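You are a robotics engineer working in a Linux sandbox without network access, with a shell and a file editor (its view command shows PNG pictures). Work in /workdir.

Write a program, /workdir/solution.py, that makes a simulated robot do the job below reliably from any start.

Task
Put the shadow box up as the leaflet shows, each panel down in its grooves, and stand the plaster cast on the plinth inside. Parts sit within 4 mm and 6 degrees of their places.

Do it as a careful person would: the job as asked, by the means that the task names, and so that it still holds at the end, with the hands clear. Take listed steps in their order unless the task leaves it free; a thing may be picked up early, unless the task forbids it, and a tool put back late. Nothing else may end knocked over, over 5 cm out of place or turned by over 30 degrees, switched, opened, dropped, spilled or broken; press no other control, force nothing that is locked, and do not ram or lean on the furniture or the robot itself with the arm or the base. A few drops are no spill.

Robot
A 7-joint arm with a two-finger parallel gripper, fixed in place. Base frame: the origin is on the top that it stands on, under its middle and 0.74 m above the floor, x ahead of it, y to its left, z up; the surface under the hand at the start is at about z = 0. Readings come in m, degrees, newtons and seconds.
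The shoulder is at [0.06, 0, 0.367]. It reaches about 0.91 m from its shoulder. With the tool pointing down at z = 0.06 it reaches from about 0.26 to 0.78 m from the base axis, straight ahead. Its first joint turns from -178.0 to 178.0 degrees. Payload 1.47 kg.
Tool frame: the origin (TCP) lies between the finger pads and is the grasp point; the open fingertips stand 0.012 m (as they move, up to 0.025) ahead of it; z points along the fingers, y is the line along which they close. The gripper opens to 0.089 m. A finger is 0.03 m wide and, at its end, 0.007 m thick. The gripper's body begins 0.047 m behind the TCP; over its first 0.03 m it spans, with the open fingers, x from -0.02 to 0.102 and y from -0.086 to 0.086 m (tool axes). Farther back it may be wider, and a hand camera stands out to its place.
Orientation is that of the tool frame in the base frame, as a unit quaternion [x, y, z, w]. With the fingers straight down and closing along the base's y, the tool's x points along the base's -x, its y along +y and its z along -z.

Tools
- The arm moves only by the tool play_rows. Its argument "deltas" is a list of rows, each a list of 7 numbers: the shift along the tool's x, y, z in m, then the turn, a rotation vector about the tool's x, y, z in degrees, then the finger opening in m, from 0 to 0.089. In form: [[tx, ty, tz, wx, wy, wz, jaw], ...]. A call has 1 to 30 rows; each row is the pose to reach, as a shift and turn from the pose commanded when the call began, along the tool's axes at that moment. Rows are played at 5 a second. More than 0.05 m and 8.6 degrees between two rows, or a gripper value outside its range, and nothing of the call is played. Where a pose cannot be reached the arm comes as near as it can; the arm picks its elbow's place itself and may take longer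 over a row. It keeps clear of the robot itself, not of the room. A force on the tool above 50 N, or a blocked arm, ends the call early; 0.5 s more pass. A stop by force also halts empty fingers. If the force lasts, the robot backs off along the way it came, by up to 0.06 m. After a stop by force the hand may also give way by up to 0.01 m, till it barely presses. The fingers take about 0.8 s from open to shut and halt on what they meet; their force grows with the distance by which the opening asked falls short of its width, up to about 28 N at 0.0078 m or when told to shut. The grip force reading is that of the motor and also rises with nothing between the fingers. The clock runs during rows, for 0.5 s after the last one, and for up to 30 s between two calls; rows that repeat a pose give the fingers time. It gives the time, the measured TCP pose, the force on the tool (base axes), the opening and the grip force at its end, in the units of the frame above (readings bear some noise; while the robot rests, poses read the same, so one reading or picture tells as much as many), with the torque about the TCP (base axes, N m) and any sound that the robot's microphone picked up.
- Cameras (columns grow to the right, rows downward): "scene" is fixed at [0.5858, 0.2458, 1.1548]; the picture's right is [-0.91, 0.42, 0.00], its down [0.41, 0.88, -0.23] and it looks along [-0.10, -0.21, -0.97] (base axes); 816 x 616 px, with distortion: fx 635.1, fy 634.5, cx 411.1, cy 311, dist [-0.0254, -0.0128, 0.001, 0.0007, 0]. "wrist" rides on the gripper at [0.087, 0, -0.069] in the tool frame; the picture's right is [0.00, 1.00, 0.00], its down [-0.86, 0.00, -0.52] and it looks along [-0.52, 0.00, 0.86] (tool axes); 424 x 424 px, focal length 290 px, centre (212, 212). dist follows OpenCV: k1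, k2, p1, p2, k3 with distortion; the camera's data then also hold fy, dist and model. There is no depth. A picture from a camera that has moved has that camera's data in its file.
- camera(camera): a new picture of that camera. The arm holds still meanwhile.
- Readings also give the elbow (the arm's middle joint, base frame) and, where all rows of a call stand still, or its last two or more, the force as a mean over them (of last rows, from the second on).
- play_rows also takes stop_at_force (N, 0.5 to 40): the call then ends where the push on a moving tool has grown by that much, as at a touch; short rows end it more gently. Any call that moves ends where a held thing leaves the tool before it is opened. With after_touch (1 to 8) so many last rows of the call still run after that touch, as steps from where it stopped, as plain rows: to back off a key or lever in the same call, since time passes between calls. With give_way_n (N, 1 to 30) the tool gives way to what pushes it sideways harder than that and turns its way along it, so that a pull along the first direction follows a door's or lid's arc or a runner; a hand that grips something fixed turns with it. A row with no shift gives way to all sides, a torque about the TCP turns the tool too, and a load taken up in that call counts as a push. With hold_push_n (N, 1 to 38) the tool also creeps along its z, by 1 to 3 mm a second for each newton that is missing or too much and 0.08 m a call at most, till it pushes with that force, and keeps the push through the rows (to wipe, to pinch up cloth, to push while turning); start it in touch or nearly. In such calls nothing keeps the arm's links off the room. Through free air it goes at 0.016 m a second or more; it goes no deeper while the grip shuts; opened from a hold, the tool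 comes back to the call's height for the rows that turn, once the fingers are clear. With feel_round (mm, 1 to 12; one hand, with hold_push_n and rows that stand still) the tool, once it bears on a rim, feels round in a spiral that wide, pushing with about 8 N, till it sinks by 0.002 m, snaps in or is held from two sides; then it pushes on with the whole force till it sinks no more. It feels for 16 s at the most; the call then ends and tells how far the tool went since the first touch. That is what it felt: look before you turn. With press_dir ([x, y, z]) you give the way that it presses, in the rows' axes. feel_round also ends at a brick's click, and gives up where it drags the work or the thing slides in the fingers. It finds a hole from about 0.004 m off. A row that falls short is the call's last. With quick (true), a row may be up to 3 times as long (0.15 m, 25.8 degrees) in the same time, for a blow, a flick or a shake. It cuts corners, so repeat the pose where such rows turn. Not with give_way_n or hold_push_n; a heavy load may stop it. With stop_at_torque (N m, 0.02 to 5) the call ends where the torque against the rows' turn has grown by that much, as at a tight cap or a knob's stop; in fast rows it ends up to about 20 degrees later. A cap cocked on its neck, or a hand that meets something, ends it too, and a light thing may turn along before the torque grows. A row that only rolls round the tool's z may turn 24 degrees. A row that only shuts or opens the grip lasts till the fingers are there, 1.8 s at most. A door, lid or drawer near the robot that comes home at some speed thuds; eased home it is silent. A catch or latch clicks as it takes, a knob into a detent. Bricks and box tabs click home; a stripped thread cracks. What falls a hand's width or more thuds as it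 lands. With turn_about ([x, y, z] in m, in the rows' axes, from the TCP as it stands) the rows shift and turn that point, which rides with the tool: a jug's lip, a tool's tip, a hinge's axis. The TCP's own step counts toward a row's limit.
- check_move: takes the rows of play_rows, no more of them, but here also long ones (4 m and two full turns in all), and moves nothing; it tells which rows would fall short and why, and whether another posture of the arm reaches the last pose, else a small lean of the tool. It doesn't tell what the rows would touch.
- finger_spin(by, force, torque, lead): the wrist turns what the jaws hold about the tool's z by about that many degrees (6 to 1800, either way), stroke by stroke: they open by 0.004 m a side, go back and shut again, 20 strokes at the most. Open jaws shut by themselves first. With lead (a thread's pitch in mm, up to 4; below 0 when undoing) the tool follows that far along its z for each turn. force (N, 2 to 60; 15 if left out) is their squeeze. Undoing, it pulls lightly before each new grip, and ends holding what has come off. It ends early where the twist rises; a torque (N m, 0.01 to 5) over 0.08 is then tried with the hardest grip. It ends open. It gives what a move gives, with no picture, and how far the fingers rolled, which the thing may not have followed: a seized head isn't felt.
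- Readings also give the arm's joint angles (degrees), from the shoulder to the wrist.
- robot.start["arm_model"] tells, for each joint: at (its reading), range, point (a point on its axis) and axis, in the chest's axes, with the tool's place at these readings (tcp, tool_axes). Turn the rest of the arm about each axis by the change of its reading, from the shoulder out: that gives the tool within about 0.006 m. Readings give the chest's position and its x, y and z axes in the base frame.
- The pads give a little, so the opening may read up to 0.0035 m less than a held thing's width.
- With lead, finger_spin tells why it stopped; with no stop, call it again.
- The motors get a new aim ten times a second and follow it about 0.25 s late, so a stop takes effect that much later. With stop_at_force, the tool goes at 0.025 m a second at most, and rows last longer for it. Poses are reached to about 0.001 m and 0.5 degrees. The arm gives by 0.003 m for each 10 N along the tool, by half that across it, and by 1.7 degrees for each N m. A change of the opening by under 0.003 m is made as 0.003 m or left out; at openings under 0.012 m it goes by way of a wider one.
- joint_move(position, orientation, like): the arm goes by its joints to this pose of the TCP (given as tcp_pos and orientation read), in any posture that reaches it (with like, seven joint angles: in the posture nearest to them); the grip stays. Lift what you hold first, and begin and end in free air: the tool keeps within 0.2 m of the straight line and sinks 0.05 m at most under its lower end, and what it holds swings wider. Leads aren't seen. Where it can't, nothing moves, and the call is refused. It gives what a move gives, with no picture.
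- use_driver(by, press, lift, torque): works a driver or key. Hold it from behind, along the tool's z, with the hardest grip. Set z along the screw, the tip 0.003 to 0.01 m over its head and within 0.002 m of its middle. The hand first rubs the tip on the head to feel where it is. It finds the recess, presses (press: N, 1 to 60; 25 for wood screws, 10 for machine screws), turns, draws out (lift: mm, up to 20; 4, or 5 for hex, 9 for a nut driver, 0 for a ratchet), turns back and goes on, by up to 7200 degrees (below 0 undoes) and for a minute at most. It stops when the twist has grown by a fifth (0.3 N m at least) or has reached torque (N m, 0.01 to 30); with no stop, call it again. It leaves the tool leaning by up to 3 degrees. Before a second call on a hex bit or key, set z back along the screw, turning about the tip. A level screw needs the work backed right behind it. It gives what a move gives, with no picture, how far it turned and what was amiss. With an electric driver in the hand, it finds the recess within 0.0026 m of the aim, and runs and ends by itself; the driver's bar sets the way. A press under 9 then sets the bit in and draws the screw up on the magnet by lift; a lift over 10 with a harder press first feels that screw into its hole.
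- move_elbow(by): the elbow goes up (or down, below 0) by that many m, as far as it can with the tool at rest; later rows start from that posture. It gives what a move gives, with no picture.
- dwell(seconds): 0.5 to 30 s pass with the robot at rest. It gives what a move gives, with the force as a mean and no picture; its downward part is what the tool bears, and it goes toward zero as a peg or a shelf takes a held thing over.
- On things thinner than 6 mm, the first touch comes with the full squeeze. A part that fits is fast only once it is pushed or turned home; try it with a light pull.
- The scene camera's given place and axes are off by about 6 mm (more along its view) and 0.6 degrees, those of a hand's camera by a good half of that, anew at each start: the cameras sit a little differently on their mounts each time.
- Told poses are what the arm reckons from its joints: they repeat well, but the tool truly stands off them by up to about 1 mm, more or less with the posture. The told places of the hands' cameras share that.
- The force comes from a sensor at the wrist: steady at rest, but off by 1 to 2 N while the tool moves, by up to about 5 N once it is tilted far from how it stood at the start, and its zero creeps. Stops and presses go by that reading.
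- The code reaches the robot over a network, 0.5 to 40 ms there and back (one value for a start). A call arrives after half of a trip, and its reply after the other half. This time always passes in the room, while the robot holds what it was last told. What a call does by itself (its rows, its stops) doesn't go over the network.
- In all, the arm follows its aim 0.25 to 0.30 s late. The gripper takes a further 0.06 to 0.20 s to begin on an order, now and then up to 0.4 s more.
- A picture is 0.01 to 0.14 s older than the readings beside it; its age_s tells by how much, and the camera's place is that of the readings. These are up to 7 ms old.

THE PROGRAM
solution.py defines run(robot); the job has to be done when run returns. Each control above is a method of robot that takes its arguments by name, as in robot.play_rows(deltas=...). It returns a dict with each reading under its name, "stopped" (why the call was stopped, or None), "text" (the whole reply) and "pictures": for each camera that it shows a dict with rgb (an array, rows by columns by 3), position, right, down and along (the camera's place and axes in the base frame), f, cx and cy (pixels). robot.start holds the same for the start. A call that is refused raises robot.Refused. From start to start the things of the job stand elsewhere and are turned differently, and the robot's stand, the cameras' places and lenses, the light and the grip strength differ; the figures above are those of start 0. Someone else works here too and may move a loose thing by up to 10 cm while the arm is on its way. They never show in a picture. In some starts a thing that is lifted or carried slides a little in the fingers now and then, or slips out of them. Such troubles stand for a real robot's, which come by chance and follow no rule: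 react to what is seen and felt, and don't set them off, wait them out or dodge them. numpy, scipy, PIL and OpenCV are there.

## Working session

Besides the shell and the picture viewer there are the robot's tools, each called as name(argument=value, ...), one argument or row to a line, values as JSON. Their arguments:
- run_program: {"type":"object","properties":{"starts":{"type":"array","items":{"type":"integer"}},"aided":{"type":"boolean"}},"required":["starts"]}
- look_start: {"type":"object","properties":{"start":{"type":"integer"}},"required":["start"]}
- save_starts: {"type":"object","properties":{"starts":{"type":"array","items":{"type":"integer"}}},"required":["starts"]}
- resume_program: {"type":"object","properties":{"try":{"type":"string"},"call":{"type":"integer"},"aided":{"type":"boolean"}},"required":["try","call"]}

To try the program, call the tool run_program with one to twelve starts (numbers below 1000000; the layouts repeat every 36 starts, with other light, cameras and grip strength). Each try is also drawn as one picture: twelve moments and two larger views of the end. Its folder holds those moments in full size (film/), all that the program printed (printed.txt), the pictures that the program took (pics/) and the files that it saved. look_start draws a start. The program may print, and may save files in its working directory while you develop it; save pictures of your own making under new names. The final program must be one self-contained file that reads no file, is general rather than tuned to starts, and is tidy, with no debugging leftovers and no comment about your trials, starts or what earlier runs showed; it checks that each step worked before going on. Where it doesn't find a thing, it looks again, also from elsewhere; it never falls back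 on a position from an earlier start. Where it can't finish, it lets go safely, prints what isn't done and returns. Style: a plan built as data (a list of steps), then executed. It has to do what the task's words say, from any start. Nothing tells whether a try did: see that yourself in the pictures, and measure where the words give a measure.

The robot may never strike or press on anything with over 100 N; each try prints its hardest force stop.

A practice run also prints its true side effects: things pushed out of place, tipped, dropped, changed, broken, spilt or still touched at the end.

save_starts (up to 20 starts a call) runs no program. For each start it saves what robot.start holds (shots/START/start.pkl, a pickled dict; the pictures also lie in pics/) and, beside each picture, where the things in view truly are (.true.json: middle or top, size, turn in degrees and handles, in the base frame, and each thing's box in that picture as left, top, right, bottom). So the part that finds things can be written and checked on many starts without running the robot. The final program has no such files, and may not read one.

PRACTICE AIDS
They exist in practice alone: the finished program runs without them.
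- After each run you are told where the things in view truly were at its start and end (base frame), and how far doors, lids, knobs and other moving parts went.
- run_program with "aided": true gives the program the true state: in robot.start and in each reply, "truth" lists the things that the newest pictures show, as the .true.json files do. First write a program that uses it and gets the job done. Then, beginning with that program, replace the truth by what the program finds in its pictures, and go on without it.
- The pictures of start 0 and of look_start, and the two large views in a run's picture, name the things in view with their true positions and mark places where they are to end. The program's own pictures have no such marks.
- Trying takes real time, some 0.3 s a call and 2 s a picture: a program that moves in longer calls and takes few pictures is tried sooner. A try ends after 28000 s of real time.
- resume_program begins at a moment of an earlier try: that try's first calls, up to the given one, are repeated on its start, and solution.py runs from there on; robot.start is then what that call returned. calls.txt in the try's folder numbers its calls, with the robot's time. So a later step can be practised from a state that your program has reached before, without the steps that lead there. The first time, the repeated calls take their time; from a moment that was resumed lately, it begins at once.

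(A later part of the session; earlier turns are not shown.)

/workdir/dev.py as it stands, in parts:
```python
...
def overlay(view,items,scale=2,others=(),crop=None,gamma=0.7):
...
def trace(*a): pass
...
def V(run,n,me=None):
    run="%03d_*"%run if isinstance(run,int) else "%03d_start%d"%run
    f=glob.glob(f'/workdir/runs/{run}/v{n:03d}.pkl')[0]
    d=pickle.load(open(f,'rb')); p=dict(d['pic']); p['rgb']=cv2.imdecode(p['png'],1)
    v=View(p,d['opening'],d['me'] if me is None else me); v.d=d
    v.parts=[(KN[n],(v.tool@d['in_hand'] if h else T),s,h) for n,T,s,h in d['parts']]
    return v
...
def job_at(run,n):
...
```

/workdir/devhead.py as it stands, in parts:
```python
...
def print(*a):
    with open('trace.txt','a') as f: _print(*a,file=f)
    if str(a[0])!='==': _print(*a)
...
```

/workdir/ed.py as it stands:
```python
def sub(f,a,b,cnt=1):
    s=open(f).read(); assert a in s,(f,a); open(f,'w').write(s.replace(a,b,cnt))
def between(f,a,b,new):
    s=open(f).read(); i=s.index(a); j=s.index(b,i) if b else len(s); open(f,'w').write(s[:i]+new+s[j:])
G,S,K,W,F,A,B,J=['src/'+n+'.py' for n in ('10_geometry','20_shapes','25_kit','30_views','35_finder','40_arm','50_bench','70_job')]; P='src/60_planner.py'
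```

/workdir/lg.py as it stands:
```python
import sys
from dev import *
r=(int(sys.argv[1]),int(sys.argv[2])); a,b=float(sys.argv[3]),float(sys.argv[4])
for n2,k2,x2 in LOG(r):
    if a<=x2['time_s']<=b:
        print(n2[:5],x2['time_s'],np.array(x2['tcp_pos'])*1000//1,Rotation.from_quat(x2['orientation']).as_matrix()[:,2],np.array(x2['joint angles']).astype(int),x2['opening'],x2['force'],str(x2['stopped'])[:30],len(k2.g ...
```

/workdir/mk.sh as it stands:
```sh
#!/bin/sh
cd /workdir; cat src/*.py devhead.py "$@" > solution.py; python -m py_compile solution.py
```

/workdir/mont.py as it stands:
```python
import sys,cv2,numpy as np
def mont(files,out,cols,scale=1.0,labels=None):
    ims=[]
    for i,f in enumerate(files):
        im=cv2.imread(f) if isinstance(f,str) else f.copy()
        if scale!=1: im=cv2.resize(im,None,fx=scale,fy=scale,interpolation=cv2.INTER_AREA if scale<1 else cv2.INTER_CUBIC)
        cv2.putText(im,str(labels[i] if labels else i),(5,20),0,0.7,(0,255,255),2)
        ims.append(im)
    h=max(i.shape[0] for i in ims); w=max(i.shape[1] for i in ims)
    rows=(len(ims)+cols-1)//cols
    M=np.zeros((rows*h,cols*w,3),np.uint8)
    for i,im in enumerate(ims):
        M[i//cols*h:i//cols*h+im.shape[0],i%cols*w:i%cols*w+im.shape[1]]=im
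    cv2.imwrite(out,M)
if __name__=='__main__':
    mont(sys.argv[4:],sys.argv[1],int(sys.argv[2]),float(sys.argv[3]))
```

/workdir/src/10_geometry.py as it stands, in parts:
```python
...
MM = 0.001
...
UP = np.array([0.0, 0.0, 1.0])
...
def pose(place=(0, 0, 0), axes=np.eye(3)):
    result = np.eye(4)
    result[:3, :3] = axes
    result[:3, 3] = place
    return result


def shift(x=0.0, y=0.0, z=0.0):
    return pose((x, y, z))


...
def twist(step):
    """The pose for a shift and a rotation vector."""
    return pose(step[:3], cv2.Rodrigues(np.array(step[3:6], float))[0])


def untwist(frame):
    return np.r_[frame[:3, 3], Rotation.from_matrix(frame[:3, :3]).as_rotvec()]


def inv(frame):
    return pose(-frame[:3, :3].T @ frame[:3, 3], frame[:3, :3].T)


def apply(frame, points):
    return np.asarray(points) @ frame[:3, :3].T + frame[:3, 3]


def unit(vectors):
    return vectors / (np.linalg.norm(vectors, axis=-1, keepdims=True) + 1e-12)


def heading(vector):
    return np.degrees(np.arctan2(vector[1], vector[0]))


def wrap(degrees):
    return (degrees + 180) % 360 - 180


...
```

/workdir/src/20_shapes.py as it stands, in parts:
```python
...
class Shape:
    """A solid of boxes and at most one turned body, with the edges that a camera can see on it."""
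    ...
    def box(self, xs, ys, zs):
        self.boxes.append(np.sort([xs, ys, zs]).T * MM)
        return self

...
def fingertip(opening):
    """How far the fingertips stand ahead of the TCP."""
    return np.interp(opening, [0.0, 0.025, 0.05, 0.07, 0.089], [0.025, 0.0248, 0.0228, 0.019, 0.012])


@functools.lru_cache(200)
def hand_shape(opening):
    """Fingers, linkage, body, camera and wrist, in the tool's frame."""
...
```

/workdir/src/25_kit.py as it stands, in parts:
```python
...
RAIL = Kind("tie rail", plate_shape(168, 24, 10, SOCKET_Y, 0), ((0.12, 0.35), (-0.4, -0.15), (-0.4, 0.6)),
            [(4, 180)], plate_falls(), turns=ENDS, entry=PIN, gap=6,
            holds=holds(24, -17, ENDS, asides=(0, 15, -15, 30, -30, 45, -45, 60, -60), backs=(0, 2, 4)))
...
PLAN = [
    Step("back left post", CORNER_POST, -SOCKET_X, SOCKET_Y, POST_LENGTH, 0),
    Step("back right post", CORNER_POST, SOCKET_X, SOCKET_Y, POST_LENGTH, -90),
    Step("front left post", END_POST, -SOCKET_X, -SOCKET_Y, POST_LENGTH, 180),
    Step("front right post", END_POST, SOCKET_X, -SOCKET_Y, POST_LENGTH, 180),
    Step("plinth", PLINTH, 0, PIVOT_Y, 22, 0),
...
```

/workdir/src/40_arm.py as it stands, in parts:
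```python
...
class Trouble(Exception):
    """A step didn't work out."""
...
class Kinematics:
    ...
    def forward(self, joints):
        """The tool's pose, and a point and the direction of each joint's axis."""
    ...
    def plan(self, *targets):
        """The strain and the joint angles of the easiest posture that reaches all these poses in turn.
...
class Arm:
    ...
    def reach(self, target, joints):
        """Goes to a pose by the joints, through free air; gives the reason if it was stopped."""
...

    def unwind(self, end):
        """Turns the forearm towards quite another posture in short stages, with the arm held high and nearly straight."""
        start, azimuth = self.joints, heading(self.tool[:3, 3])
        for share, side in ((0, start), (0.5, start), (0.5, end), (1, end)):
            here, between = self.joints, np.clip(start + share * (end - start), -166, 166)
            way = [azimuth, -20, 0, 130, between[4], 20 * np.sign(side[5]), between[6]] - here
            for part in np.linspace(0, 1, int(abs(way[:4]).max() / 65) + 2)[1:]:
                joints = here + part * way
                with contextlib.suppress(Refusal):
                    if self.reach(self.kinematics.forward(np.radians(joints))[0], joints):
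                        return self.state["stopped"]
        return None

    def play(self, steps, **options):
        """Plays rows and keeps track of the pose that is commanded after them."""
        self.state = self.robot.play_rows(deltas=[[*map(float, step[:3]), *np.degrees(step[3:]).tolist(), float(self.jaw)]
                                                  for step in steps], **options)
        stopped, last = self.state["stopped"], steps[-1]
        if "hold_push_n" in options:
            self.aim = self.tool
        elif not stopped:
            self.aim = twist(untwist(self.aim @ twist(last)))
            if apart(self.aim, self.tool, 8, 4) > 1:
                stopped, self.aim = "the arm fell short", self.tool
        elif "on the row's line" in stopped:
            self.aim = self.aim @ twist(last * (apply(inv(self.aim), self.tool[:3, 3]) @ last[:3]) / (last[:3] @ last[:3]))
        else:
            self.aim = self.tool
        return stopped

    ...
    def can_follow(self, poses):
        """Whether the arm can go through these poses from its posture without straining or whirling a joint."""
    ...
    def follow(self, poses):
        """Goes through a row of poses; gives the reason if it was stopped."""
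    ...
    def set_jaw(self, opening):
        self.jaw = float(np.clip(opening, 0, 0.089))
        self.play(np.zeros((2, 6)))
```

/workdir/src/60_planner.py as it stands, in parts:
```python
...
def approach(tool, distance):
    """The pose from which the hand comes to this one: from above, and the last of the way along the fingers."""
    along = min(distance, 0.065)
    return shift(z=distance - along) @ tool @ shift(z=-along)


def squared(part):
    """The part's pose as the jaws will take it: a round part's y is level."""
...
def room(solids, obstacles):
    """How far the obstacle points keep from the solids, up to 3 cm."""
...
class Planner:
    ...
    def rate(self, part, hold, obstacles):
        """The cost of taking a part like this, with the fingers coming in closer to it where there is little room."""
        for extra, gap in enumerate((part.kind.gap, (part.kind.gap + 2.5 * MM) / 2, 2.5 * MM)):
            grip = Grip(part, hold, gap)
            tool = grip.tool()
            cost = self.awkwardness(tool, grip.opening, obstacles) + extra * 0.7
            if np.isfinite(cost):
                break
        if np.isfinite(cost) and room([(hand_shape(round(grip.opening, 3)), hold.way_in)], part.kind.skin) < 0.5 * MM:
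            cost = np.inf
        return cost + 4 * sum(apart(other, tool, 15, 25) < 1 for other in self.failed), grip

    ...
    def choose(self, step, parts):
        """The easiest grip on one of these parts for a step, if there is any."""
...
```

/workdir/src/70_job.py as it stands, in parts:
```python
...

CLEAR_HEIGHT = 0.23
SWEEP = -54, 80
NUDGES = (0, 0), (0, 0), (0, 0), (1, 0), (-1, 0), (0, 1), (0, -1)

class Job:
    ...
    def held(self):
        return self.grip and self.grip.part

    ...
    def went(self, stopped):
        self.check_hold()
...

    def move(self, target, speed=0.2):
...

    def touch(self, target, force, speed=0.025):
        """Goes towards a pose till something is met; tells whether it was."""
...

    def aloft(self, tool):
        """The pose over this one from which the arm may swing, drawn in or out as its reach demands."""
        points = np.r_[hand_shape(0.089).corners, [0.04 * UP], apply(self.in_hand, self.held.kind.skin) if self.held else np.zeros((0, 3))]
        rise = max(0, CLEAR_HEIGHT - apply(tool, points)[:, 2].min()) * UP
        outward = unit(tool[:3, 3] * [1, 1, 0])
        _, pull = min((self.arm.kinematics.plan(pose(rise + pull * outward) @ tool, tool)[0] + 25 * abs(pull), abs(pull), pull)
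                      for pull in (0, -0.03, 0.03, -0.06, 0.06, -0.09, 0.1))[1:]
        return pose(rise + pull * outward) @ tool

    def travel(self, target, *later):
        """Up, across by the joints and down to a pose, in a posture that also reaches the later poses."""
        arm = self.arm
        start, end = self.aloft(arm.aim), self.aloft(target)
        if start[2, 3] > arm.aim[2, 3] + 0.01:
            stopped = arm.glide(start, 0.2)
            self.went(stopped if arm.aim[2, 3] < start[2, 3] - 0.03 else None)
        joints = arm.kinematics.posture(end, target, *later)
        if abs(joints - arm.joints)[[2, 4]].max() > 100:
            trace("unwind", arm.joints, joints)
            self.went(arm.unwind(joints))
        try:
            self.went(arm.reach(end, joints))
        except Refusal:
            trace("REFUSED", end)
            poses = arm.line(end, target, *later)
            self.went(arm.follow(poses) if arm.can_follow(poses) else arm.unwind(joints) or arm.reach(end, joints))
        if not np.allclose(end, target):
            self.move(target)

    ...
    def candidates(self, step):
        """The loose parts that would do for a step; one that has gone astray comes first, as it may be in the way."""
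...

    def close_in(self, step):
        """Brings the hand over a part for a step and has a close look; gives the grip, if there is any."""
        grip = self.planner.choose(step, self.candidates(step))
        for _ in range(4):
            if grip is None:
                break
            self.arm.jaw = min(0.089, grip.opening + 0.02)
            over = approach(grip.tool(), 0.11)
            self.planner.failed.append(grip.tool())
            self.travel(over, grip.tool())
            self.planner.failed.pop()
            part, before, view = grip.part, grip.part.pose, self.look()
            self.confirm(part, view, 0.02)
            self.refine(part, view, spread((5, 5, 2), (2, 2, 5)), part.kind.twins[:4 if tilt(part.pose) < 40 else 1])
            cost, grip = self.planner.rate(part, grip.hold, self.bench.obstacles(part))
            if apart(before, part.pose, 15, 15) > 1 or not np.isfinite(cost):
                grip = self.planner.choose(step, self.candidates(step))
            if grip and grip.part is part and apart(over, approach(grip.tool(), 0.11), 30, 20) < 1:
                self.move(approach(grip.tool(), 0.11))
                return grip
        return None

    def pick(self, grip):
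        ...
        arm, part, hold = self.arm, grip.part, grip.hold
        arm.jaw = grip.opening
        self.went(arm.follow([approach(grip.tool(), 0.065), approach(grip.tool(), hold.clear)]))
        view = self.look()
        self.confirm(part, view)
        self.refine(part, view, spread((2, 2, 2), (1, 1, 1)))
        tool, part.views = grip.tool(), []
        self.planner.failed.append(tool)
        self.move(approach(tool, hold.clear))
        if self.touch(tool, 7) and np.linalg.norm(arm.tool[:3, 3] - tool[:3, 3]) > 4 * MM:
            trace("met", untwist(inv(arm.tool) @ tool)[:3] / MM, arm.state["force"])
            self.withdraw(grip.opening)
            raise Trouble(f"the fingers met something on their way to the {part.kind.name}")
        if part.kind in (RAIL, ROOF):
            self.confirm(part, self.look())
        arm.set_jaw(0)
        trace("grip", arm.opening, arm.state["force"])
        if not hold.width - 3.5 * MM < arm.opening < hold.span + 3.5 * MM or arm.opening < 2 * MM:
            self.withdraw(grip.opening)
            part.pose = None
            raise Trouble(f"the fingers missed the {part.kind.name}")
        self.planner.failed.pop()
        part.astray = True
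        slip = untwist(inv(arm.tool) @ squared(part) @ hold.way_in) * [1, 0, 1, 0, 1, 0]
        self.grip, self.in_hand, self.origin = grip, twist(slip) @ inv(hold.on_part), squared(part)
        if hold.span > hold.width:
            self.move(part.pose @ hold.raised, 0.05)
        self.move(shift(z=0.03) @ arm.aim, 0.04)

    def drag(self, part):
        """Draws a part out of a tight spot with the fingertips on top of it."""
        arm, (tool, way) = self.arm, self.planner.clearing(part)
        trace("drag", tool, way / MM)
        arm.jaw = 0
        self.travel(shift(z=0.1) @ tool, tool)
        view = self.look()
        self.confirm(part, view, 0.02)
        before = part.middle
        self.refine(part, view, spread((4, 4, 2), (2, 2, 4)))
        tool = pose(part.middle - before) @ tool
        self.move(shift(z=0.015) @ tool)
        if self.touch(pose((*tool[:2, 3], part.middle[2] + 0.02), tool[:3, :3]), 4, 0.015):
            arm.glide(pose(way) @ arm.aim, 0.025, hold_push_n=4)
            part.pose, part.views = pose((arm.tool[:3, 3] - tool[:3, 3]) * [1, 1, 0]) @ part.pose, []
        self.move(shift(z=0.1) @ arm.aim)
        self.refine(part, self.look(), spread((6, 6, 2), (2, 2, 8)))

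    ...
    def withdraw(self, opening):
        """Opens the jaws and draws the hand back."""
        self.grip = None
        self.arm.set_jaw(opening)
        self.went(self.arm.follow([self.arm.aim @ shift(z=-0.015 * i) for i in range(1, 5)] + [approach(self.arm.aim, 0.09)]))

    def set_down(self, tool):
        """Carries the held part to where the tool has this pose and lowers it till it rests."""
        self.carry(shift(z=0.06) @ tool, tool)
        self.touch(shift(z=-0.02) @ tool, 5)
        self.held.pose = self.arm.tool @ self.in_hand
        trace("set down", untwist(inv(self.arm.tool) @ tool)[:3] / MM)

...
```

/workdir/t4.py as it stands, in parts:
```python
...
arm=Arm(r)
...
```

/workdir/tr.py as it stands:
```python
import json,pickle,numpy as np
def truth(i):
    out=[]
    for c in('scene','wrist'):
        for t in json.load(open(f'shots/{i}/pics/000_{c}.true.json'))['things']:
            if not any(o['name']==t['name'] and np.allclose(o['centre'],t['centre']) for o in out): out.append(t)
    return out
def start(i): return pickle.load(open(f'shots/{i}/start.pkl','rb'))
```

```bash
cd /workdir; export OMP_NUM_THREADS=1 OPENBLAS_NUM_THREADS=1; python - <<'EOF'
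from ed import *
between(A,"    def unwind(self, end):","    def play(self",'''    def stages(self, end):
        """Joint angles in short steps towards quite another posture, with the arm held high and the wrist nearly straight."""
        start, azimuth = self.joints, heading(self.tool[:3, 3])
        marks, stages = [start], []
        if abs(start[2]) > 70:
            marks += [[start[0], 0, start[2], 105, *start[4:]], [wrap(start[0] + start[2]), 0, 0, 105, *start[4:]]]
        for share, side in ((0, start), (0.5, start), (0.5, end), (1, end)):
            between = np.clip(start + share * (end - start), -166, 166)
            marks.append([azimuth, -20, 0, 130, between[4], 20 * np.sign(side[5]), between[6]])
        for last, mark in zip(marks, marks[1:]):
            stages += list(np.linspace(last, mark, int(abs(np.subtract(mark, last))[:4].max() / 65) + 2)[1:])
        return stages

''')
between(J,"    def aloft(self, tool):","    def travel(",'''    def headroom(self, tool):
        """The shift up that takes the hand and what it holds clear over all things."""
        points = np.r_[hand_shape(0.089).corners, [0.04 * UP], apply(self.in_hand, self.held.kind.skin) if self.held else np.zeros((0, 3))]
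        return max(0, CLEAR_HEIGHT - apply(tool, points)[:, 2].min()) * UP

    def aloft(self, tool):
        """The pose over this one from which the arm may swing, drawn in or out as its reach demands."""
        rise, outward = self.headroom(tool), unit(tool[:3, 3] * [1, 1, 0])
        _, pull = min((self.arm.kinematics.plan(pose(rise + pull * outward) @ tool, tool)[0] + 25 * abs(pull), abs(pull), pull)
                      for pull in (0, -0.03, 0.03, -0.06, 0.06, -0.09, 0.1))[1:]
        return pose(rise + pull * outward) @ tool

    def unwind(self, end):
        for joints in self.arm.stages(end):
            tool = self.arm.kinematics.forward(np.radians(joints))[0]
            with contextlib.suppress(Refusal):
                self.went(self.arm.reach(pose(self.headroom(tool)) @ tool, joints))

''')
sub(J,"            self.went(arm.unwind(joints))\n","            self.unwind(joints)\n")
sub(J,"""            self.went(arm.follow(poses) if arm.can_follow(poses) else arm.unwind(joints) or arm.reach(end, joints))
""","""            if arm.can_follow(poses):
                self.went(arm.follow(poses))
            else:
                self.unwind(joints)
                self.went(arm.reach(end, joints))
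""")
between(J,"        self.grip = None\n        self.arm.set_jaw(opening)","    def set_down(",'''        self.grip, start = None, self.arm.aim
        self.arm.set_jaw(opening)
        stopped = self.arm.follow([start @ shift(z=-0.015 * i) for i in range(1, 5)] + [approach(start, 0.09)])
        self.went(stopped if np.linalg.norm(self.arm.tool[:3, 3] - start[:3, 3]) < 0.055 else None)

''')
sub(J,'''        arm.set_jaw(0)
        trace("grip"''','''        tare = arm.state["force"][2]
        arm.set_jaw(0)
        trace("grip"''')
between(J,"        self.planner.failed.pop()\n        part.astray = True","    def drag(",'''        part.astray = True
        slip = untwist(inv(arm.tool) @ squared(part) @ hold.way_in) * [1, 0, 1, 0, 1, 0]
        self.grip, self.in_hand, self.origin = grip, twist(slip) @ inv(hold.on_part), squared(part)
        if hold.span > hold.width:
            self.move(part.pose @ hold.raised, 0.05)
        self.move(shift(z=0.03) @ arm.aim, 0.04)
        trace("lift", arm.opening, tare - arm.state["force"][2])
        if arm.opening > hold.width + 3.5 * MM or tare - arm.state["force"][2] > MOST_WEIGHT:
            self.touch(shift(z=-0.03) @ arm.aim, 5)
            part.pose = None
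            self.withdraw(grip.opening)
            raise Trouble(f"something else came up with the {part.kind.name}")
        self.planner.failed.pop()

''')
sub(J,"CLEAR_HEIGHT = 0.23\n","CLEAR_HEIGHT = 0.23\nMOST_WEIGHT = 3.0\n")
sub(P,'''        if np.isfinite(cost) and room([(hand_shape(round(grip.opening, 3)), hold.way_in)], part.kind.skin) < 0.5 * MM:
            cost = np.inf
''','''        if np.isfinite(cost) and (room([(hand_shape(round(grip.opening, 3)), hold.way_in)], part.kind.skin) < 0.5 * MM
                                  or room([(bite_shape(grip.opening, hold.width), tool)], obstacles) < 0):
            cost = np.inf
''')
sub(S,"@functools.lru_cache(200)\ndef hand_shape",'''def bite_shape(opening, width):
    """The space through which the fingers close on a thing of this width."""
    half, tip = opening / MM / 2, fingertip(width) / MM
    return Shape().box((-16, 16), (-half, half), (tip - 45, tip))


@functools.lru_cache(200)
def hand_shape''')
EOF
python - <<'EOF'
from dev import *
import dev,time
dev.trace=lambda *a:print(a[0],a[1],untwist(a[2])/U,a[3:]) if a[0]=='choose' and a[2] is not None else None
j,v=job_at((31,132),47); t0=time.time()
g=j.planner.choose(PLAN[6],j.candidates(PLAN[6])); print(time.time()-t0)
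EOF
cat t4.py
```

```text
choose 12.181406701946424 [ 85.     0.86 -21.59 160.     0.     0.  ] (np.float64(0.04437866054197911), False)
7.419962167739868
from dev import *
import time
class R: pass
from tr import start
st=start(0); r=R(); r.start=st
arm=Arm(r)
for s in map(int,sys.argv[1:]):
    P=true_parts(s); b=Bench(); b.parts=[]
    for k,T,t in P:
        if k is FLOOR: b.floor.pose=T
        else:
            if k is CAST and t>45: T=None
            b.parts.append(Thing(k,T))
    class F:
        def add(s,x): pass
    b.add_fixtures(F(),WHITE_PANEL); b.add_fixtures(F(),CORNER_POST)
    pl=Planner(arm,b); out=[]; t0=time.time()
    import dev
    for step in PLAN:
        L=[]; dev.trace=lambda *a:L.append(a)
        try:
            g=pl.choose(step,[p for p in b.parts if p.kind is step.kind and not p.step and p.pose is not None]); out.append('%.1f%s'%(L[-1][1],'n' if g.opening<g.hold.width+0.007 else '')); g.part.pose=b.floor.pose@step.place; g.part.step=step
        except (Trouble,AttributeError) as e: out.append('XX')
    print(s,' '.join(out),'%.0fs'%(time.time()-t0))
```

```bash
cd /workdir; python - <<'EOF'
from ed import *
sub(J,'''        tare = arm.state["force"][2]
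        arm.set_jaw(0)''','''        arm.set_jaw(0)''')
sub(J,'''        self.move(approach(tool, hold.clear))
''','''        self.move(approach(tool, hold.clear))
        tare = arm.state["force"][2]
''')
EOF
./mk.sh; cat > ev.sh <<'EOF'
#!/bin/sh
# ev.sh run : unusual events
for d in /workdir/runs/$(printf %03d $1)_start*; do echo "# $(basename $d) blocked:$(grep 'down:' $d/trace.txt | awk -F'[][]' '{split($2,a," "); if (a[3]>3 && $0 ~ /True/) n++} END{print n+0}')"; grep -n "SHORT\|REFUSED\|unwind\|SLID\|LOST\|WIDER\|drag\| met:\|^[a-z]" $d/trace.txt | cut -c1-${2:-90}; done
EOF
chmod +x ev.sh
```

```text
(no output)
```

run_program(
  starts=[168,144,145,146,147,148],
  aided=true,
)

```text
start 168: the program ran to its end; ended at 604 s after 330 calls; force stops 0; side effects: none; picture: runs/033_start168/film.png
truly, at the start (base frame, m): stage floor middle [0.279, -0.132, 0.014], turned 158.0 degrees; corner post middle [0.422, -0.566, 0.099], turned 93.0 degrees; corner post middle [0.292, -0.573, 0.099], turned 93.0 degrees; end post middle [0.357, -0.569, 0.099], turned 93.0 degrees; end post middle [0.227, -0.576, 0.099], turned 93.0 degrees; back panel middle [0.284, 0.248, 0.083], turned -177.0 degrees; side panel middle [0.289, 0.158, 0.083], turned -177.0 degrees; side panel middle [0.294, 0.068, 0.083], turned -177.0 degrees; tie rail middle [0.335, -0.519, 0.011], turned 0.0 degrees; tie rail middle [0.362, -0.438, 0.011], turned -1.0 degrees; roof shade middle [0.292, -0.378, 0.017], turned -177.0 degrees; turning plinth middle [0.427, 0.077, 0.017], turned 11.0 degrees; plaster cast middle [0.303, 0.122, 0.052], turned 6.0 degrees; parts board middle [0.297, -0.468, 0.011], turned 93.0 degrees
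truly, at the end (base frame, m): stage floor middle [0.279, -0.132, 0.014], turned 158.0 degrees; corner post middle [0.354, -0.24, 0.096], turned 159.0 degrees; corner post middle [0.15, -0.157, 0.096], turned 68.0 degrees; end post middle [0.408, -0.106, 0.096], turned -22.0 degrees; end post middle [0.204, -0.024, 0.096], turned -22.0 degrees; back panel middle [0.252, -0.199, 0.093], turned 158.0 degrees; side panel middle [0.176, -0.091, 0.093], turned 68.0 degrees; tie rail middle [0.381, -0.173, 0.173], turned -112.0 degrees; tie rail middle [0.177, -0.091, 0.173], turned -112.0 degrees; roof shade middle [0.258, -0.183, 0.181], turned 158.0 degrees; turning plinth middle [0.283, -0.12, 0.029], turned 7.0 degrees; plaster cast middle [0.283, -0.12, 0.08], turned 32.0 degrees; parts board middle [0.297, -0.468, 0.011], turned 93.0 degrees
white panel: the white panel slipped out of the fingers

start 144: the program ran to its end; ended at 489 s after 284 calls; force stops 0; side effects: none; picture: runs/033_start144/film.png
truly, at the start (base frame, m): stage floor middle [0.412, 0.066, 0.014], turned 59.0 degrees; corner post middle [0.797, -0.126, 0.099], turned 136.0 degrees; corner post middle [0.707, -0.219, 0.099], turned 136.0 degrees; end post middle [0.752, -0.173, 0.099], turned 136.0 degrees; end post middle [0.661, -0.265, 0.099], turned 136.0 degrees; back panel middle [0.104, 0.353, 0.083], turned -137.0 degrees; side panel middle [0.166, 0.287, 0.083], turned -137.0 degrees; side panel middle [0.227, 0.221, 0.083], turned -137.0 degrees; tie rail middle [0.7, -0.138, 0.011], turned 46.0 degrees; tie rail middle [0.643, -0.115, 0.011], turned -134.0 degrees; roof shade middle [0.575, -0.076, 0.017], turned -134.0 degrees; turning plinth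 middle [0.35, 0.37, 0.017], turned 143.0 degrees; plaster cast middle [0.222, 0.497, 0.052], turned 5.0 degrees
truly, at the end (base frame, m): stage floor middle [0.412, 0.066, 0.014], turned 59.0 degrees; corner post middle [0.406, 0.198, 0.096], turned -31.0 degrees; corner post middle [0.293, 0.009, 0.096], turned 60.0 degrees; end post middle [0.53, 0.124, 0.096], turned -121.0 degrees; end post middle [0.417, -0.065, 0.096], turned -121.0 degrees; back panel middle [0.35, 0.103, 0.093], turned -121.0 degrees; side panel middle [0.356, -0.028, 0.093], turned 149.0 degrees; side panel middle [0.468, 0.161, 0.093], turned -31.0 degrees; tie rail middle [0.468, 0.161, 0.173], turned 149.0 degrees; tie rail middle [0.356, -0.028, 0.173], turned 149.0 degrees; roof shade middle [0.363, 0.096, 0.181], turned 59.0 degrees; turning plinth middle [0.422, 0.06, 0.029], turned 7.0 degrees; plaster cast middle [0.423, 0.061, 0.08], turned 65.0 degrees; parts board middle [0.193, 0.316, 0.014], turned 133.0 degrees

start 145: the program ran to its end; ended at 570 s after 330 calls; force stops 0; side effects: none; picture: runs/033_start145/film.png
truly, at the start (base frame, m): stage floor middle [0.434, 0.099, 0.014], turned 112.0 degrees; corner post middle [0.794, -0.132, 0.099], turned 138.0 degrees; corner post middle [0.707, -0.229, 0.099], turned 138.0 degrees; end post middle [0.751, -0.181, 0.099], turned 138.0 degrees; end post middle [0.664, -0.277, 0.099], turned 138.0 degrees; back panel middle [0.121, 0.366, 0.083], turned -134.0 degrees; side panel middle [0.186, 0.304, 0.083], turned -134.0 degrees; side panel middle [0.251, 0.242, 0.083], turned -134.0 degrees; tie rail middle [0.705, -0.172, 0.011], turned -130.0 degrees; tie rail middle [0.741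, -0.022, 0.009], turned -31.0 degrees; roof shade middle [0.57, -0.092, 0.017], turned -132.0 degrees; turning plinth middle [0.244, 0.49, 0.017], turned 126.0 degrees; plaster cast middle [0.274, 0.397, 0.052], turned 47.0 degrees; parts board middle [0.637, -0.152, 0.011], turned 138.0 degrees; leaflet middle [0.35, -0.337, 0.133], turned 119.0 degrees
truly, at the end (base frame, m): stage floor middle [0.434, 0.099, 0.014], turned 112.0 degrees; corner post middle [0.325, 0.174, 0.096], turned 24.0 degrees; corner post middle [0.409, -0.03, 0.096], turned 112.0 degrees; end post middle [0.459, 0.228, 0.096], turned -68.0 degrees; end post middle [0.542, 0.025, 0.096], turned -68.0 degrees; back panel middle [0.367, 0.072, 0.093], turned -68.0 degrees; side panel middle [0.476, -0.003, 0.093], turned -158.0 degrees; side panel middle [0.393, 0.201, 0.093], turned -158.0 degrees; tie rail middle [0.392, 0.2, 0.173], turned -158.0 degrees; tie rail middle [0.475, -0.003, 0.173], turned -157.0 degrees; roof shade middle [0.383, 0.078, 0.181], turned 112.0 degrees; turning plinth middle [0.445, 0.104, 0.029], turned -49.0 degrees; plaster cast middle [0.446, 0.104, 0.08], turned 163.0 degrees; parts board middle [0.212, 0.335, 0.014], turned 136.0 degrees
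right tie rail: the tie rail has been moved

start 146: the program ran to its end; ended at 505 s after 294 calls; force stops 0; side effects: none; picture: runs/033_start146/film.png
truly, at the start (base frame, m): stage floor middle [0.431, 0.097, 0.014], turned 133.0 degrees; corner post middle [0.78, -0.105, 0.099], turned 140.0 degrees; corner post middle [0.696, -0.204, 0.099], turned 140.0 degrees; end post middle [0.738, -0.155, 0.099], turned 140.0 degrees; end post middle [0.653, -0.254, 0.099], turned 140.0 degrees; back panel middle [0.111, 0.341, 0.083], turned -132.0 degrees; side panel middle [0.178, 0.281, 0.083], turned -132.0 degrees; side panel middle [0.245, 0.221, 0.083], turned -132.0 degrees; tie rail middle [0.561, -0.256, 0.011], turned -39.0 degrees; tie rail middle [0.662, -0.089, 0.011], turned 58.0 degrees; roof shade middle [0.555, -0.071, 0.017], turned -130.0 degrees; turning plinth middle [0.311, 0.421, 0.017], turned -15.0 degrees; plaster cast middle [0.229, 0.477, 0.052], turned 86.0 degrees; parts board middle [0.623, -0.129, 0.011], turned 140.0 degrees; leaflet middle [0.308, -0.301, 0.133], turned 147.0 degrees
truly, at the end (base frame, m): stage floor middle [0.431, 0.097, 0.014], turned 133.0 degrees; corner post middle [0.303, 0.129, 0.096], turned 43.0 degrees; corner post middle [0.452, -0.033, 0.096], turned 133.0 degrees; end post middle [0.558, 0.065, 0.096], turned -48.0 degrees; end post middle [0.409, 0.227, 0.096], turned -48.0 degrees; back panel middle [0.378, 0.049, 0.093], turned -47.0 degrees; side panel middle [0.505, 0.017, 0.093], turned 43.0 degrees; side panel middle [0.357, 0.179, 0.093], turned -137.0 degrees; tie rail middle [0.356, 0.179, 0.173], turned 42.0 degrees; tie rail middle [0.505, 0.017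, 0.173], turned -137.0 degrees; roof shade middle [0.39, 0.06, 0.181], turned 133.0 degrees; turning plinth middle [0.44, 0.106, 0.029], turned -2.0 degrees; plaster cast middle [0.44, 0.106, 0.08], turned -141.0 degrees; parts board middle [0.203, 0.312, 0.014], turned 138.0 degrees; leaflet middle [0.308, -0.301, 0.133], turned 147.0 degrees

start 147: the program ran to its end; ended at 499 s after 288 calls; force stops 0; side effects: none; picture: runs/033_start147/film.png
truly, at the start (base frame, m): stage floor middle [0.348, -0.23, 0.014], turned 94.0 degrees; corner post middle [0.454, -0.64, 0.099], turned 93.0 degrees; corner post middle [0.325, -0.647, 0.099], turned 93.0 degrees; end post middle [0.39, -0.643, 0.099], turned 93.0 degrees; end post middle [0.26, -0.651, 0.099], turned 93.0 degrees; back panel middle [0.315, 0.158, 0.083], turned 180.0 degrees; side panel middle [0.315, 0.068, 0.083], turned 180.0 degrees; side panel middle [0.315, -0.022, 0.083], turned 180.0 degrees; tie rail middle [0.323, -0.589, 0.011], turned 2.0 degrees; tie rail middle [0.402, -0.518, 0.011], turned 171.0 degrees; roof shade middle [0.324, -0.453, 0.017], turned -177.0 degrees; turning plinth middle [0.494, -0.07, 0.016], turned 179.0 degrees; plaster cast middle [0.493, 0.163, 0.052], turned -102.0 degrees; leaflet middle [-0.023, -0.434, 0.133], turned 90.0 degrees; parts board middle [0.329, -0.543, 0.011], turned 93.0 degrees
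truly, at the end (base frame, m): stage floor middle [0.348, -0.23, 0.014], turned 94.0 degrees; corner post middle [0.268, -0.125, 0.096], turned 5.0 degrees; corner post middle [0.284, -0.345, 0.096], turned 94.0 degrees; end post middle [0.412, -0.115, 0.096], turned -86.0 degrees; end post middle [0.428, -0.335, 0.096], turned -85.0 degrees; back panel middle [0.276, -0.235, 0.093], turned 94.0 degrees; side panel middle [0.357, -0.339, 0.093], turned -176.0 degrees; tie rail middle [0.34, -0.12, 0.173], turned -176.0 degrees; tie rail middle [0.356, -0.34, 0.173], turned 4.0 degrees; roof shade middle [0.293, -0.234, 0.181], turned 94.0 degrees; turning plinth middle [0.36, -0.229, 0.029], turned -71.0 degrees; plaster cast middle [0.361, -0.229, 0.08], turned -8.0 degrees; parts board middle [0.355, 0.07, 0.014], turned 90.0 degrees

start 148: the program ran to its end; ended at 483 s after 276 calls; force stops 0; side effects: none; picture: runs/033_start148/film.png
truly, at the start (base frame, m): stage floor middle [0.339, -0.246, 0.014], turned 12.0 degrees; corner post middle [0.459, -0.667, 0.099], turned 82.0 degrees; corner post middle [0.33, -0.649, 0.099], turned 82.0 degrees; end post middle [0.395, -0.658, 0.099], turned 82.0 degrees; end post middle [0.266, -0.639, 0.099], turned 82.0 degrees; back panel middle [0.327, 0.139, 0.083], turned 178.0 degrees; side panel middle [0.324, 0.049, 0.083], turned 178.0 degrees; side panel middle [0.322, -0.041, 0.083], turned 178.0 degrees; tie rail middle [0.201, -0.657, 0.011], turned -82.0 degrees; tie rail middle [0.335, -0.578, 0.011], turned -180.0 degrees; roof shade middle [0.368, -0.458, 0.017], turned 172.0 degrees; turning plinth middle [0.485, 0.055, 0.017], turned -39.0 degrees; plaster cast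 middle [0.508, 0.161, 0.052], turned -72.0 degrees; parts board middle [0.364, 0.05, 0.014], turned 88.0 degrees
truly, at the end (base frame, m): stage floor middle [0.339, -0.246, 0.014], turned 12.0 degrees; corner post middle [0.432, -0.153, 0.096], turned -78.0 degrees; corner post middle [0.217, -0.198, 0.096], turned 12.0 degrees; end post middle [0.462, -0.294, 0.096], turned -168.0 degrees; end post middle [0.247, -0.339, 0.096], turned -168.0 degrees; side panel middle [0.232, -0.269, 0.093], turned 102.0 degrees; side panel middle [0.447, -0.224, 0.093], turned -78.0 degrees; tie rail middle [0.448, -0.224, 0.173], turned -78.0 degrees; tie rail middle [0.232, -0.269, 0.173], turned 102.0 degrees; roof shade middle [0.329, -0.191, 0.181], turned 12.0 degrees; turning plinth middle [0.342, -0.258, 0.029], turned -41.0 degrees; plaster cast middle [0.343, -0.258, 0.08], turned -62.0 degrees; parts board middle [0.364, 0.05, 0.014], turned 88.0 degrees
```

```bash
cd /workdir; ./ev.sh 33; ls runs/033_start168/film; cat sm.py
```

```text
# 033_start144 blocked:1
# 033_start145 blocked:7
231:  t473 v60 drag: [ 705.92 -172.96 40.82 155.88 90. 0. ] [-22.5   38.97   0.  ]
237:  t485 v62 drag: [ 705.84 -173.02 40.77 155.88 90. 0. ] [-22.5   38.97   0.  ]
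239:right tie rail: the tie rail has been moved
# 033_start146 blocked:2
# 033_start147 blocked:1
# 033_start148 blocked:1
# 033_start168 blocked:0
92:  t210 v28 SHORT: time_s: 210.5; tcp_pos: [0.2021, -0.0239, 0.297]; orientation: [0.187
94:  t212 v28 unwind: [-141.    62.7  146.4  145.2  -13.9  108.6 -134.5] [  22.56  -54.85 
176:  t401 v48 LOST: time_s: 400.7; tcp_pos: [0.3174, 0.0685, 0.3348]; orientation: [0.999
177:white panel: the white panel slipped out of the fingers
195:  t452 v53 unwind: [ 15.7 -29.3   0.4 140.3  -2.5  70.5  12.9] [ -71.36  -29.41   21.8
206:  t484 v55 unwind: [ -66.4  -31.8   16.7  154.6 -170.   -56.3 -125.7] [-61.79  24.97  
232:  t543 v63 unwind: [-51.1  16.6  -3.2 105.5   0.7  58.3 -53.6] [-10.27 -32.68 -21.22 1
243:  t565 v65 unwind: [ -5.  -35.2 -25.6 152.3 164.9 -61.1 -87.1] [-55.36   1.15  -0.05 1
00_0s.png
01_30s.png
02_84s.png
03_105s.png
04_132s.png
05_166s.png
06_206s.png
07_265s.png
08_333s.png
09_390s.png
10_515s.png
11_604s.png
import cv2,glob,sys,numpy as np
ims=[]
for f in sorted(glob.glob('runs/%s/s*_review.png'%sys.argv[1])):
    im=cv2.imread(f); im=cv2.resize(im[60:616,60:760],None,fx=0.55,fy=0.55,interpolation=cv2.INTER_AREA); cv2.putText(im,f[9:-4],(5,15),0,0.5,(0,255,255),1); ims.append(im)
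while len(ims)%4: ims.append(0*ims[0])
cv2.imwrite('tmp/m.png',np.vstack([np.hstack(ims[i:i+4]) for i in range(0,len(ims),4)]))
```

View /workdir/runs/033_start168/film.png

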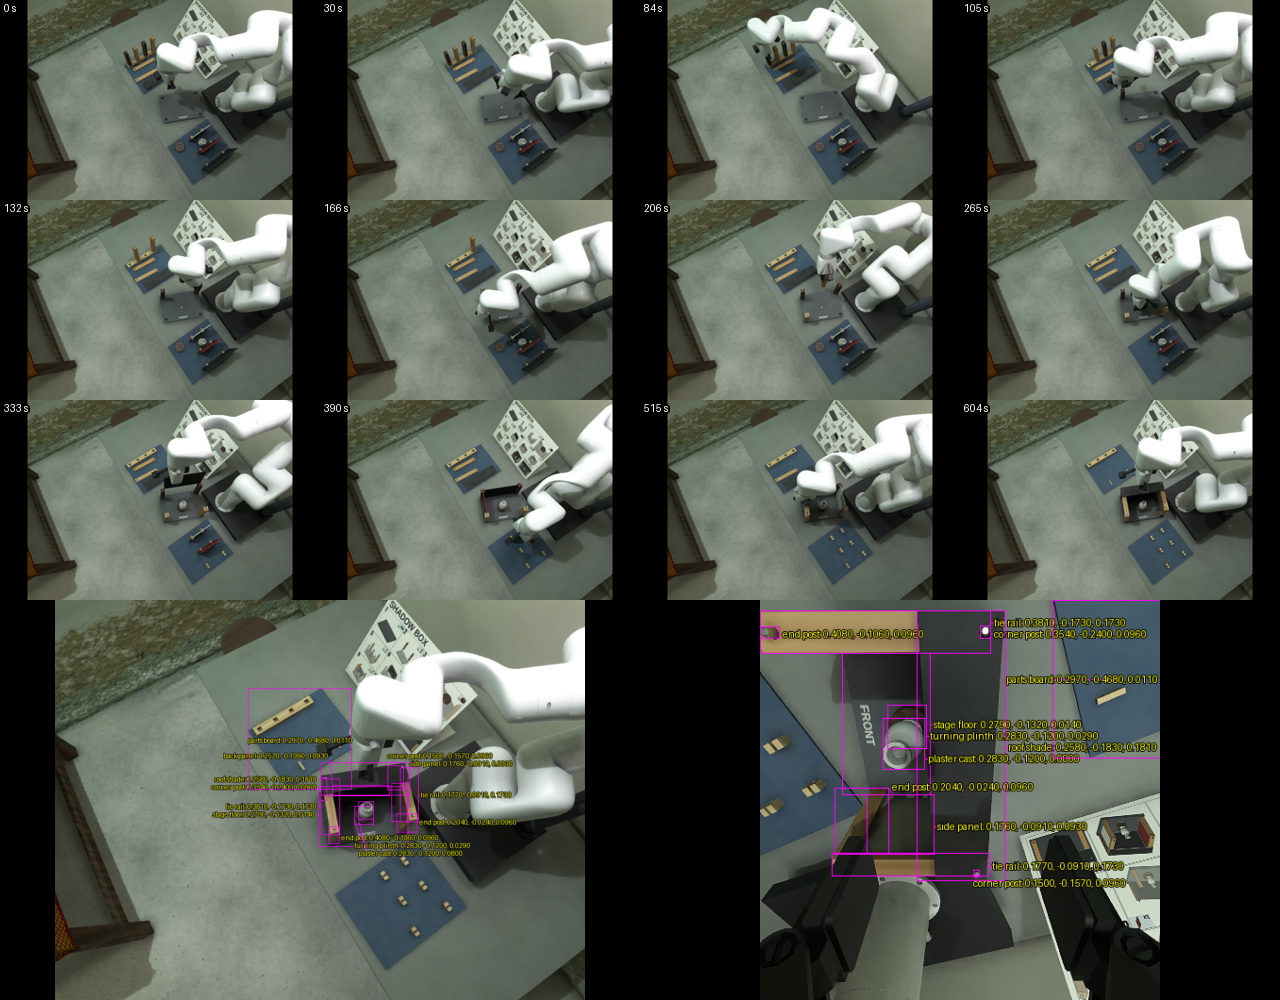

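```bash
cd /workdir; grep "down:.*True\|^==" runs/033_start145/trace.txt | cut -c1-90 | tr '\n' ';' | sed 's/;==/\n==/g' | cut -c1-330; sed -n 228,250p runs/033_start145/trace.txt | cut -c1-130
```

```text
== back left post;  t101 v15 down: [ 0.49 -0.25 -0.66] [-0.1, 0.4, 0.8] True
== back right post;  t138 v19 down: [ 0.54 -0.09  0.33] [0.2, -0.1, 0.6] True
== front left post;  t179 v24 down: [ 0.45  0.19 -0.77] [-0.9, 0.4, 0.8] True
== front right post;  t211 v28 down: [-0.02 -0.16 -0.18] [-0.6, 0.3, 0.6] True
== plinth;  t247 v32 down: [0.76 0.07 8.53] [0.1, 0.2, -0.3] True;  t256 v33 down: [ 0.17 -0.29 -0.06] [-0.4, 0.4, 0.8] True
== plaster cast;  t287 v37 down: [0.28 0.17 0.89] [0.3, 0.1, 0.5] True
== back panel;  t324 v41 down: [ 0.01 -0.25  0.1 ] [-0.1, -0.1, 0.4] True
== red panel;  t361 v45 down: [-0.25 -0.86  0.44] [-0.5, 0.2, 1.3] True
== white panel;  t395 v49 down: [ 0.07 -0.08 24.89] [-0.5, 0.2, 0.9] True
== left tie rail;  t430 v54 down: [ 0.44  0.29 18.88] [0.0, 0.0, 1.2] True;  t439 v55 down: [ 0.22 -0.26 19.11] [0.0, 0.4, 0.9] True;  t448 v56 down: [ 0.51  0.34 18.79] [-0.3, 0.3, 0.2] True;  t455 v57 down: [ 0.5  -0.01 18.91] [-0.1, 0.7, 0.5] True;  t465 v58 down: [ 0.24 -0.83 -0.75] [0.1, 0.2, 0.4] True
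== right tie rail
== right tie rail
== right tie rail
== right tie rail;  t529 v70 down: [1.59 1.02 5.26] [0.0, 0.4, 1.0] True
== roof shade;  t566 v75 down: [ 1.79  0.62 -0.41] [-0.5, 0.3, 0.9] True;
  t473 v60 still: share 0.94 sup 173 [ 0.03 0.03 -0.63 -0.02 -0.28 0.08]
  t473 v60 pick: share 0.97 sup 171 [-0. 0.06 -2.11 -0.16 0.56 0.09]
  t473 v60 choose: inf None None None
  t473 v60 drag: [ 705.92 -172.96 40.82 155.88 90. 0. ] [-22.5   38.97   0.  ]
  t479 v61 still: share 0.98 sup 129 [-0.13 0.11 -0.04 0.01 0.03 -0. ]
  t479 v61 pick: share 0.97 sup 299 [-0.06 0.05 -0.48 -0.08 0.26 0.01]
  t485 v62 pick: share 0.69 sup 427 [-0. 0. 0. -0.1 -0. -0. ]
== right tie rail
  t485 v62 choose: inf None None None
  t485 v62 drag: [ 705.84 -173.02 40.77 155.88 90. 0. ] [-22.5   38.97   0.  ]
  t490 v63 still: share 0.28 sup 98 [-1.9 -9.63 -0.14 0.02 0.01 -1.47]
right tie rail: the tie rail has been moved
== right tie rail
  t498 v66 review: roof shade share 0.64 sup 185 [ 0.02 -1.02 -0.42 0.15 -0.27 -0.19]
  t498 v66 review: tie rail share 0.91 sup 160 [ 0.13 0.1 -0.22 -0.16 -0.05 0.58]
  t498 v66 review: plinth share 0.68 sup 18 [-0.26 0.55 0.03 -0.02 -0. 0. ]
  t498 v66 review: cast share 0.69 sup 46 [ 0.14 -0.48 0.08 -0.24 0.17 -0. ]
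  t498 v66 find: tie rail 1.7830 [659.43 -87.68 8.73 2.09 -6.62 36.4 ]
  t498 v66    fit: share 0.96 sup 112 [657.62 -87.17 15.01 0.48 -0.83 35.2 ]
== right tie rail
  t498 v66 choose: 1.8061 [ 30. 0. 17. 180. 0. 0.] 0.0360 True
  t506 v67 still: share 0.95 sup 153 [-0.17 0.46 0.19 0. 0.67 0.01]
  t506 v67 pick: share 0.95 sup 270 [ 0.22 0.43 0.36 -1.05 0.99 0.02]
```

```bash
cd /workdir; python lg.py 33 145 474 491; python lg.py 33 145 386 399;  python lg.py 33 145 523 531
```

```text
play_ 475.9 [ 705. -173.  270.] [-0.  0. -1.] [-15  44   0  62   0  73 -65] 0.0 [0.0, 0.1, 0.2] None 4
joint 477.1 [ 706. -173.  270.] [-0.  0. -1.] [-16  44   1  61  -1  73 -74] 0.0 [-0.1, 0.4, 0.0] None 0
play_ 478.6 [ 706. -173.  140.] [-0.  0. -1.] [-14  52   0  70   0  57 -74] 0.0 [-0.1, 0.2, 0.4] None 4
play_ 480.3 [ 705. -173.   55.] [-0.  0. -1.] [-15  60   0  69   0  49 -74] 0.0 [0.2, 0.3, 0.2] None 3
play_ 483.4 [ 706. -173.   30.] [-0.  0. -1.] [-15  64   0  67   0  48 -74] 0.0 [-1.2, 0.6, 2.5] None 9
play_ 484.8 [ 706. -173.  129.] [-0.  0. -1.] [-15  52   0  71   0  56 -74] 0.0 [-0.1, 0.6, 0.3] None 3
play_ 487.8 [ 705. -173.  270.] [-0.  0. -1.] [-15  44   0  62   0  73 -74] 0.0 [-0.2, 0.7, 0.5] None 4
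joint 488.6 [ 705. -173.  270.] [-0.  0. -1.] [-15  44   0  62   0  73 -74] 0.0 [0.0, 0.5, 0.4] None 0
play_ 490.1 [ 705. -172.  140.] [-0.  0. -1.] [-15  51   1  71   0  57 -74] 0.0 [-0.4, 0.4, 0.0] None 4
play_ 387.0 [404. 205. 297.] [-0. -0. -1.] [ 34 -11  -3 133   0  57   9] 0.004 [0.2, 0.7, 0.0] None 4
play_ 389.2 [404. 205. 283.] [-0. -0. -1.] [ 34  -9  -3 135   0  55   9] 0.004 [0.1, 0.7, 0.4] None 8
play_ 394.8 [404. 205. 166.] [-0.01 -0.   -1.  ] [ 33   3  -3 142   0  34   8] 0.004 [-0.5, 0.2, 0.9] stopped in row 25: the force o 30
play_ 396.4 [404. 205. 166.] [-0.01 -0.   -1.  ] [ 33   3  -3 142   0  34   8] 0.0281 [-0.2, 0.4, 0.5] None 2
play_ 397.9 [405. 205. 257.] [-0. -0. -1.] [ 33  -7  -2 137   0  50   9] 0.0281 [0.0, 0.4, 0.5] None 5
play_ 523.7 [422. 213. 241.] [-0.  0. -1.] [ 16  -2  14 135   1  47   7] 0.0241 [0.0, 0.6, 0.1] None 1
play_ 525.0 [421. 213. 221.] [-0.  0. -1.] [ 16   0  14 136   0  44   8] 0.0241 [-0.3, 0.3, 0.1] None 4
play_ 527.0 [422. 213. 209.] [-0.01 -0.   -1.  ] [ 16   1  14 136   0  42   8] 0.0241 [0.2, 0.5, 3.4] None 7
play_ 528.6 [423. 213. 200.] [ 0.  0. -1.] [ 16   2  14 137   0  40   9] 0.0241 [0.0, 0.4, 1.0] stopped in row 5: the force on 5
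play_ 530.0 [422. 212. 200.] [ 0.  0. -1.] [ 16   2  14 137   0  40   8] 0.036 [-0.1, 0.3, 0.4] None 2
```

```bash
cd /workdir; grep -H "drag:" runs/*/trace.txt | cut -c1-120; t=$(grep "drag:" runs/022_start53/trace.txt | head -1 | sed 's/ *t\([0-9]*\).*/\1/'); python lg.py 22 53 $((t+5)) $((t+18)); t=$(grep "drag:" runs/031_start89/trace.txt | head -1 | sed 's/ *t\([0-9]*\).*/\1/'); python lg.py 31 89 $((t+5)) $((t+18)); python - <<'EOF'
from dev import *
ims=[overlay(V((33,145),n),[(k.shape,T) for k,T,s,h in V((33,145),n).parts if k is RAIL],1) for n in (60,61,62,63)]
cv2.imwrite('tmp/m.png',np.hstack(ims))
EOF
```

```text
runs/022_start53/trace.txt:  t423 v57 drag: [ 730.46 -121.62 41.05 155.88 90. 0. ] [-22.5   38.97   0.  ]
runs/031_start89/trace.txt:  t415 v55 drag: [ 729.75 -123.76 39.61 173.87 46.59 0. ] [-19.15  16.07   0.  ]
runs/033_start145/trace.txt:  t473 v60 drag: [ 705.92 -172.96 40.82 155.88 90. 0. ] [-22.5   38.97   0.  ]
runs/033_start145/trace.txt:  t485 v62 drag: [ 705.84 -173.02 40.77 155.88 90. 0. ] [-22.5   38.97   0.  ]
play_ 429.3 [ 730. -123.   56.] [-0.  0. -1.] [-10  64   0  63  -1  53 -69] 0.0 [-0.1, 0.1, 0.2] None 3
play_ 431.4 [ 731. -123.   40.] [-0.  0. -1.] [-10  66   1  61  -1  52 -69] 0.0 [0.2, -0.2, 1.1] stopped in row 8: the force on 9
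play_ 434.0 [708. -85.  40.] [ 0.  0. -1.] [ -8  59   1  74  -1  45 -66] 0.0 [1.0, -1.4, 4.2] None 10
play_ 435.4 [707. -84. 138.] [-0.  0. -1.] [ -8  48   1  77  -1  54 -66] 0.0 [0.1, -0.1, 0.6] None 3
play_ 437.2 [708. -84. 268.] [-0.  0. -1.] [ -8  40   2  69  -1  70 -66] 0.0559 [0.1, -0.1, 0.6] None 4
joint 438.4 [713. -89. 269.] [-0.01 -0.01 -1.  ] [ -6  42  -1  65   0  72 -46] 0.0559 [0.0, 0.2, 0.3] None 0
play_ 439.8 [714. -89. 142.] [-0.01 -0.01 -1.  ] [ -6  50  -1  73   0  56 -46] 0.0559 [0.2, 0.2, 0.4] None 4
play_ 440.7 [710. -90. 144.] [-0.01 -0.01 -1.  ] [ -6  48  -1  75   0  56 -46] 0.0559 [0.0, 0.0, 0.3] None 1
play_ 420.0 [ 728. -124.  139.] [-0. -0. -1.] [-10  54   0  65   0  59 -40] 0.0 [0.3, -0.1, -0.5] None 4
play_ 422.3 [ 729. -124.   55.] [-0. -0. -1.] [-10  64   0  63   0  52 -40] 0.0 [0.2, 0.0, 0.0] None 3
play_ 424.4 [ 730. -124.   40.] [-0. -0. -1.] [-10  66   0  62   0  51 -40] 0.0 [0.5, -0.1, 0.6] stopped in row 8: the force on 9
play_ 425.9 [ 712. -108.   40.] [ 0. -0. -1.] [ -9  60   0  72   0  46 -39] 0.0 [1.8, -1.5, 3.4] None 5
play_ 427.1 [ 710. -107.  135.] [-0.01 -0.   -1.  ] [ -9  50   0  74   0  55 -39] 0.0 [0.0, 0.0, -0.8] None 3
play_ 428.8 [ 710. -108.  264.] [-0. -0. -1.] [ -9  42   0  67   0  71 -39] 0.0554 [0.6, 0.3, -0.6] None 4
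joint 430.6 [ 714. -110.  268.] [-0.01 -0.   -1.  ] [-10  43   1  64  -1  73 -49] 0.0554 [0.2, -0.2, 0.0] None 0
play_ 432.1 [ 714. -110.  140.] [-0.01 -0.   -1.  ] [-10  50   1  72  -1  57 -49] 0.0554 [0.1, 0.0, -0.2] None 4
```

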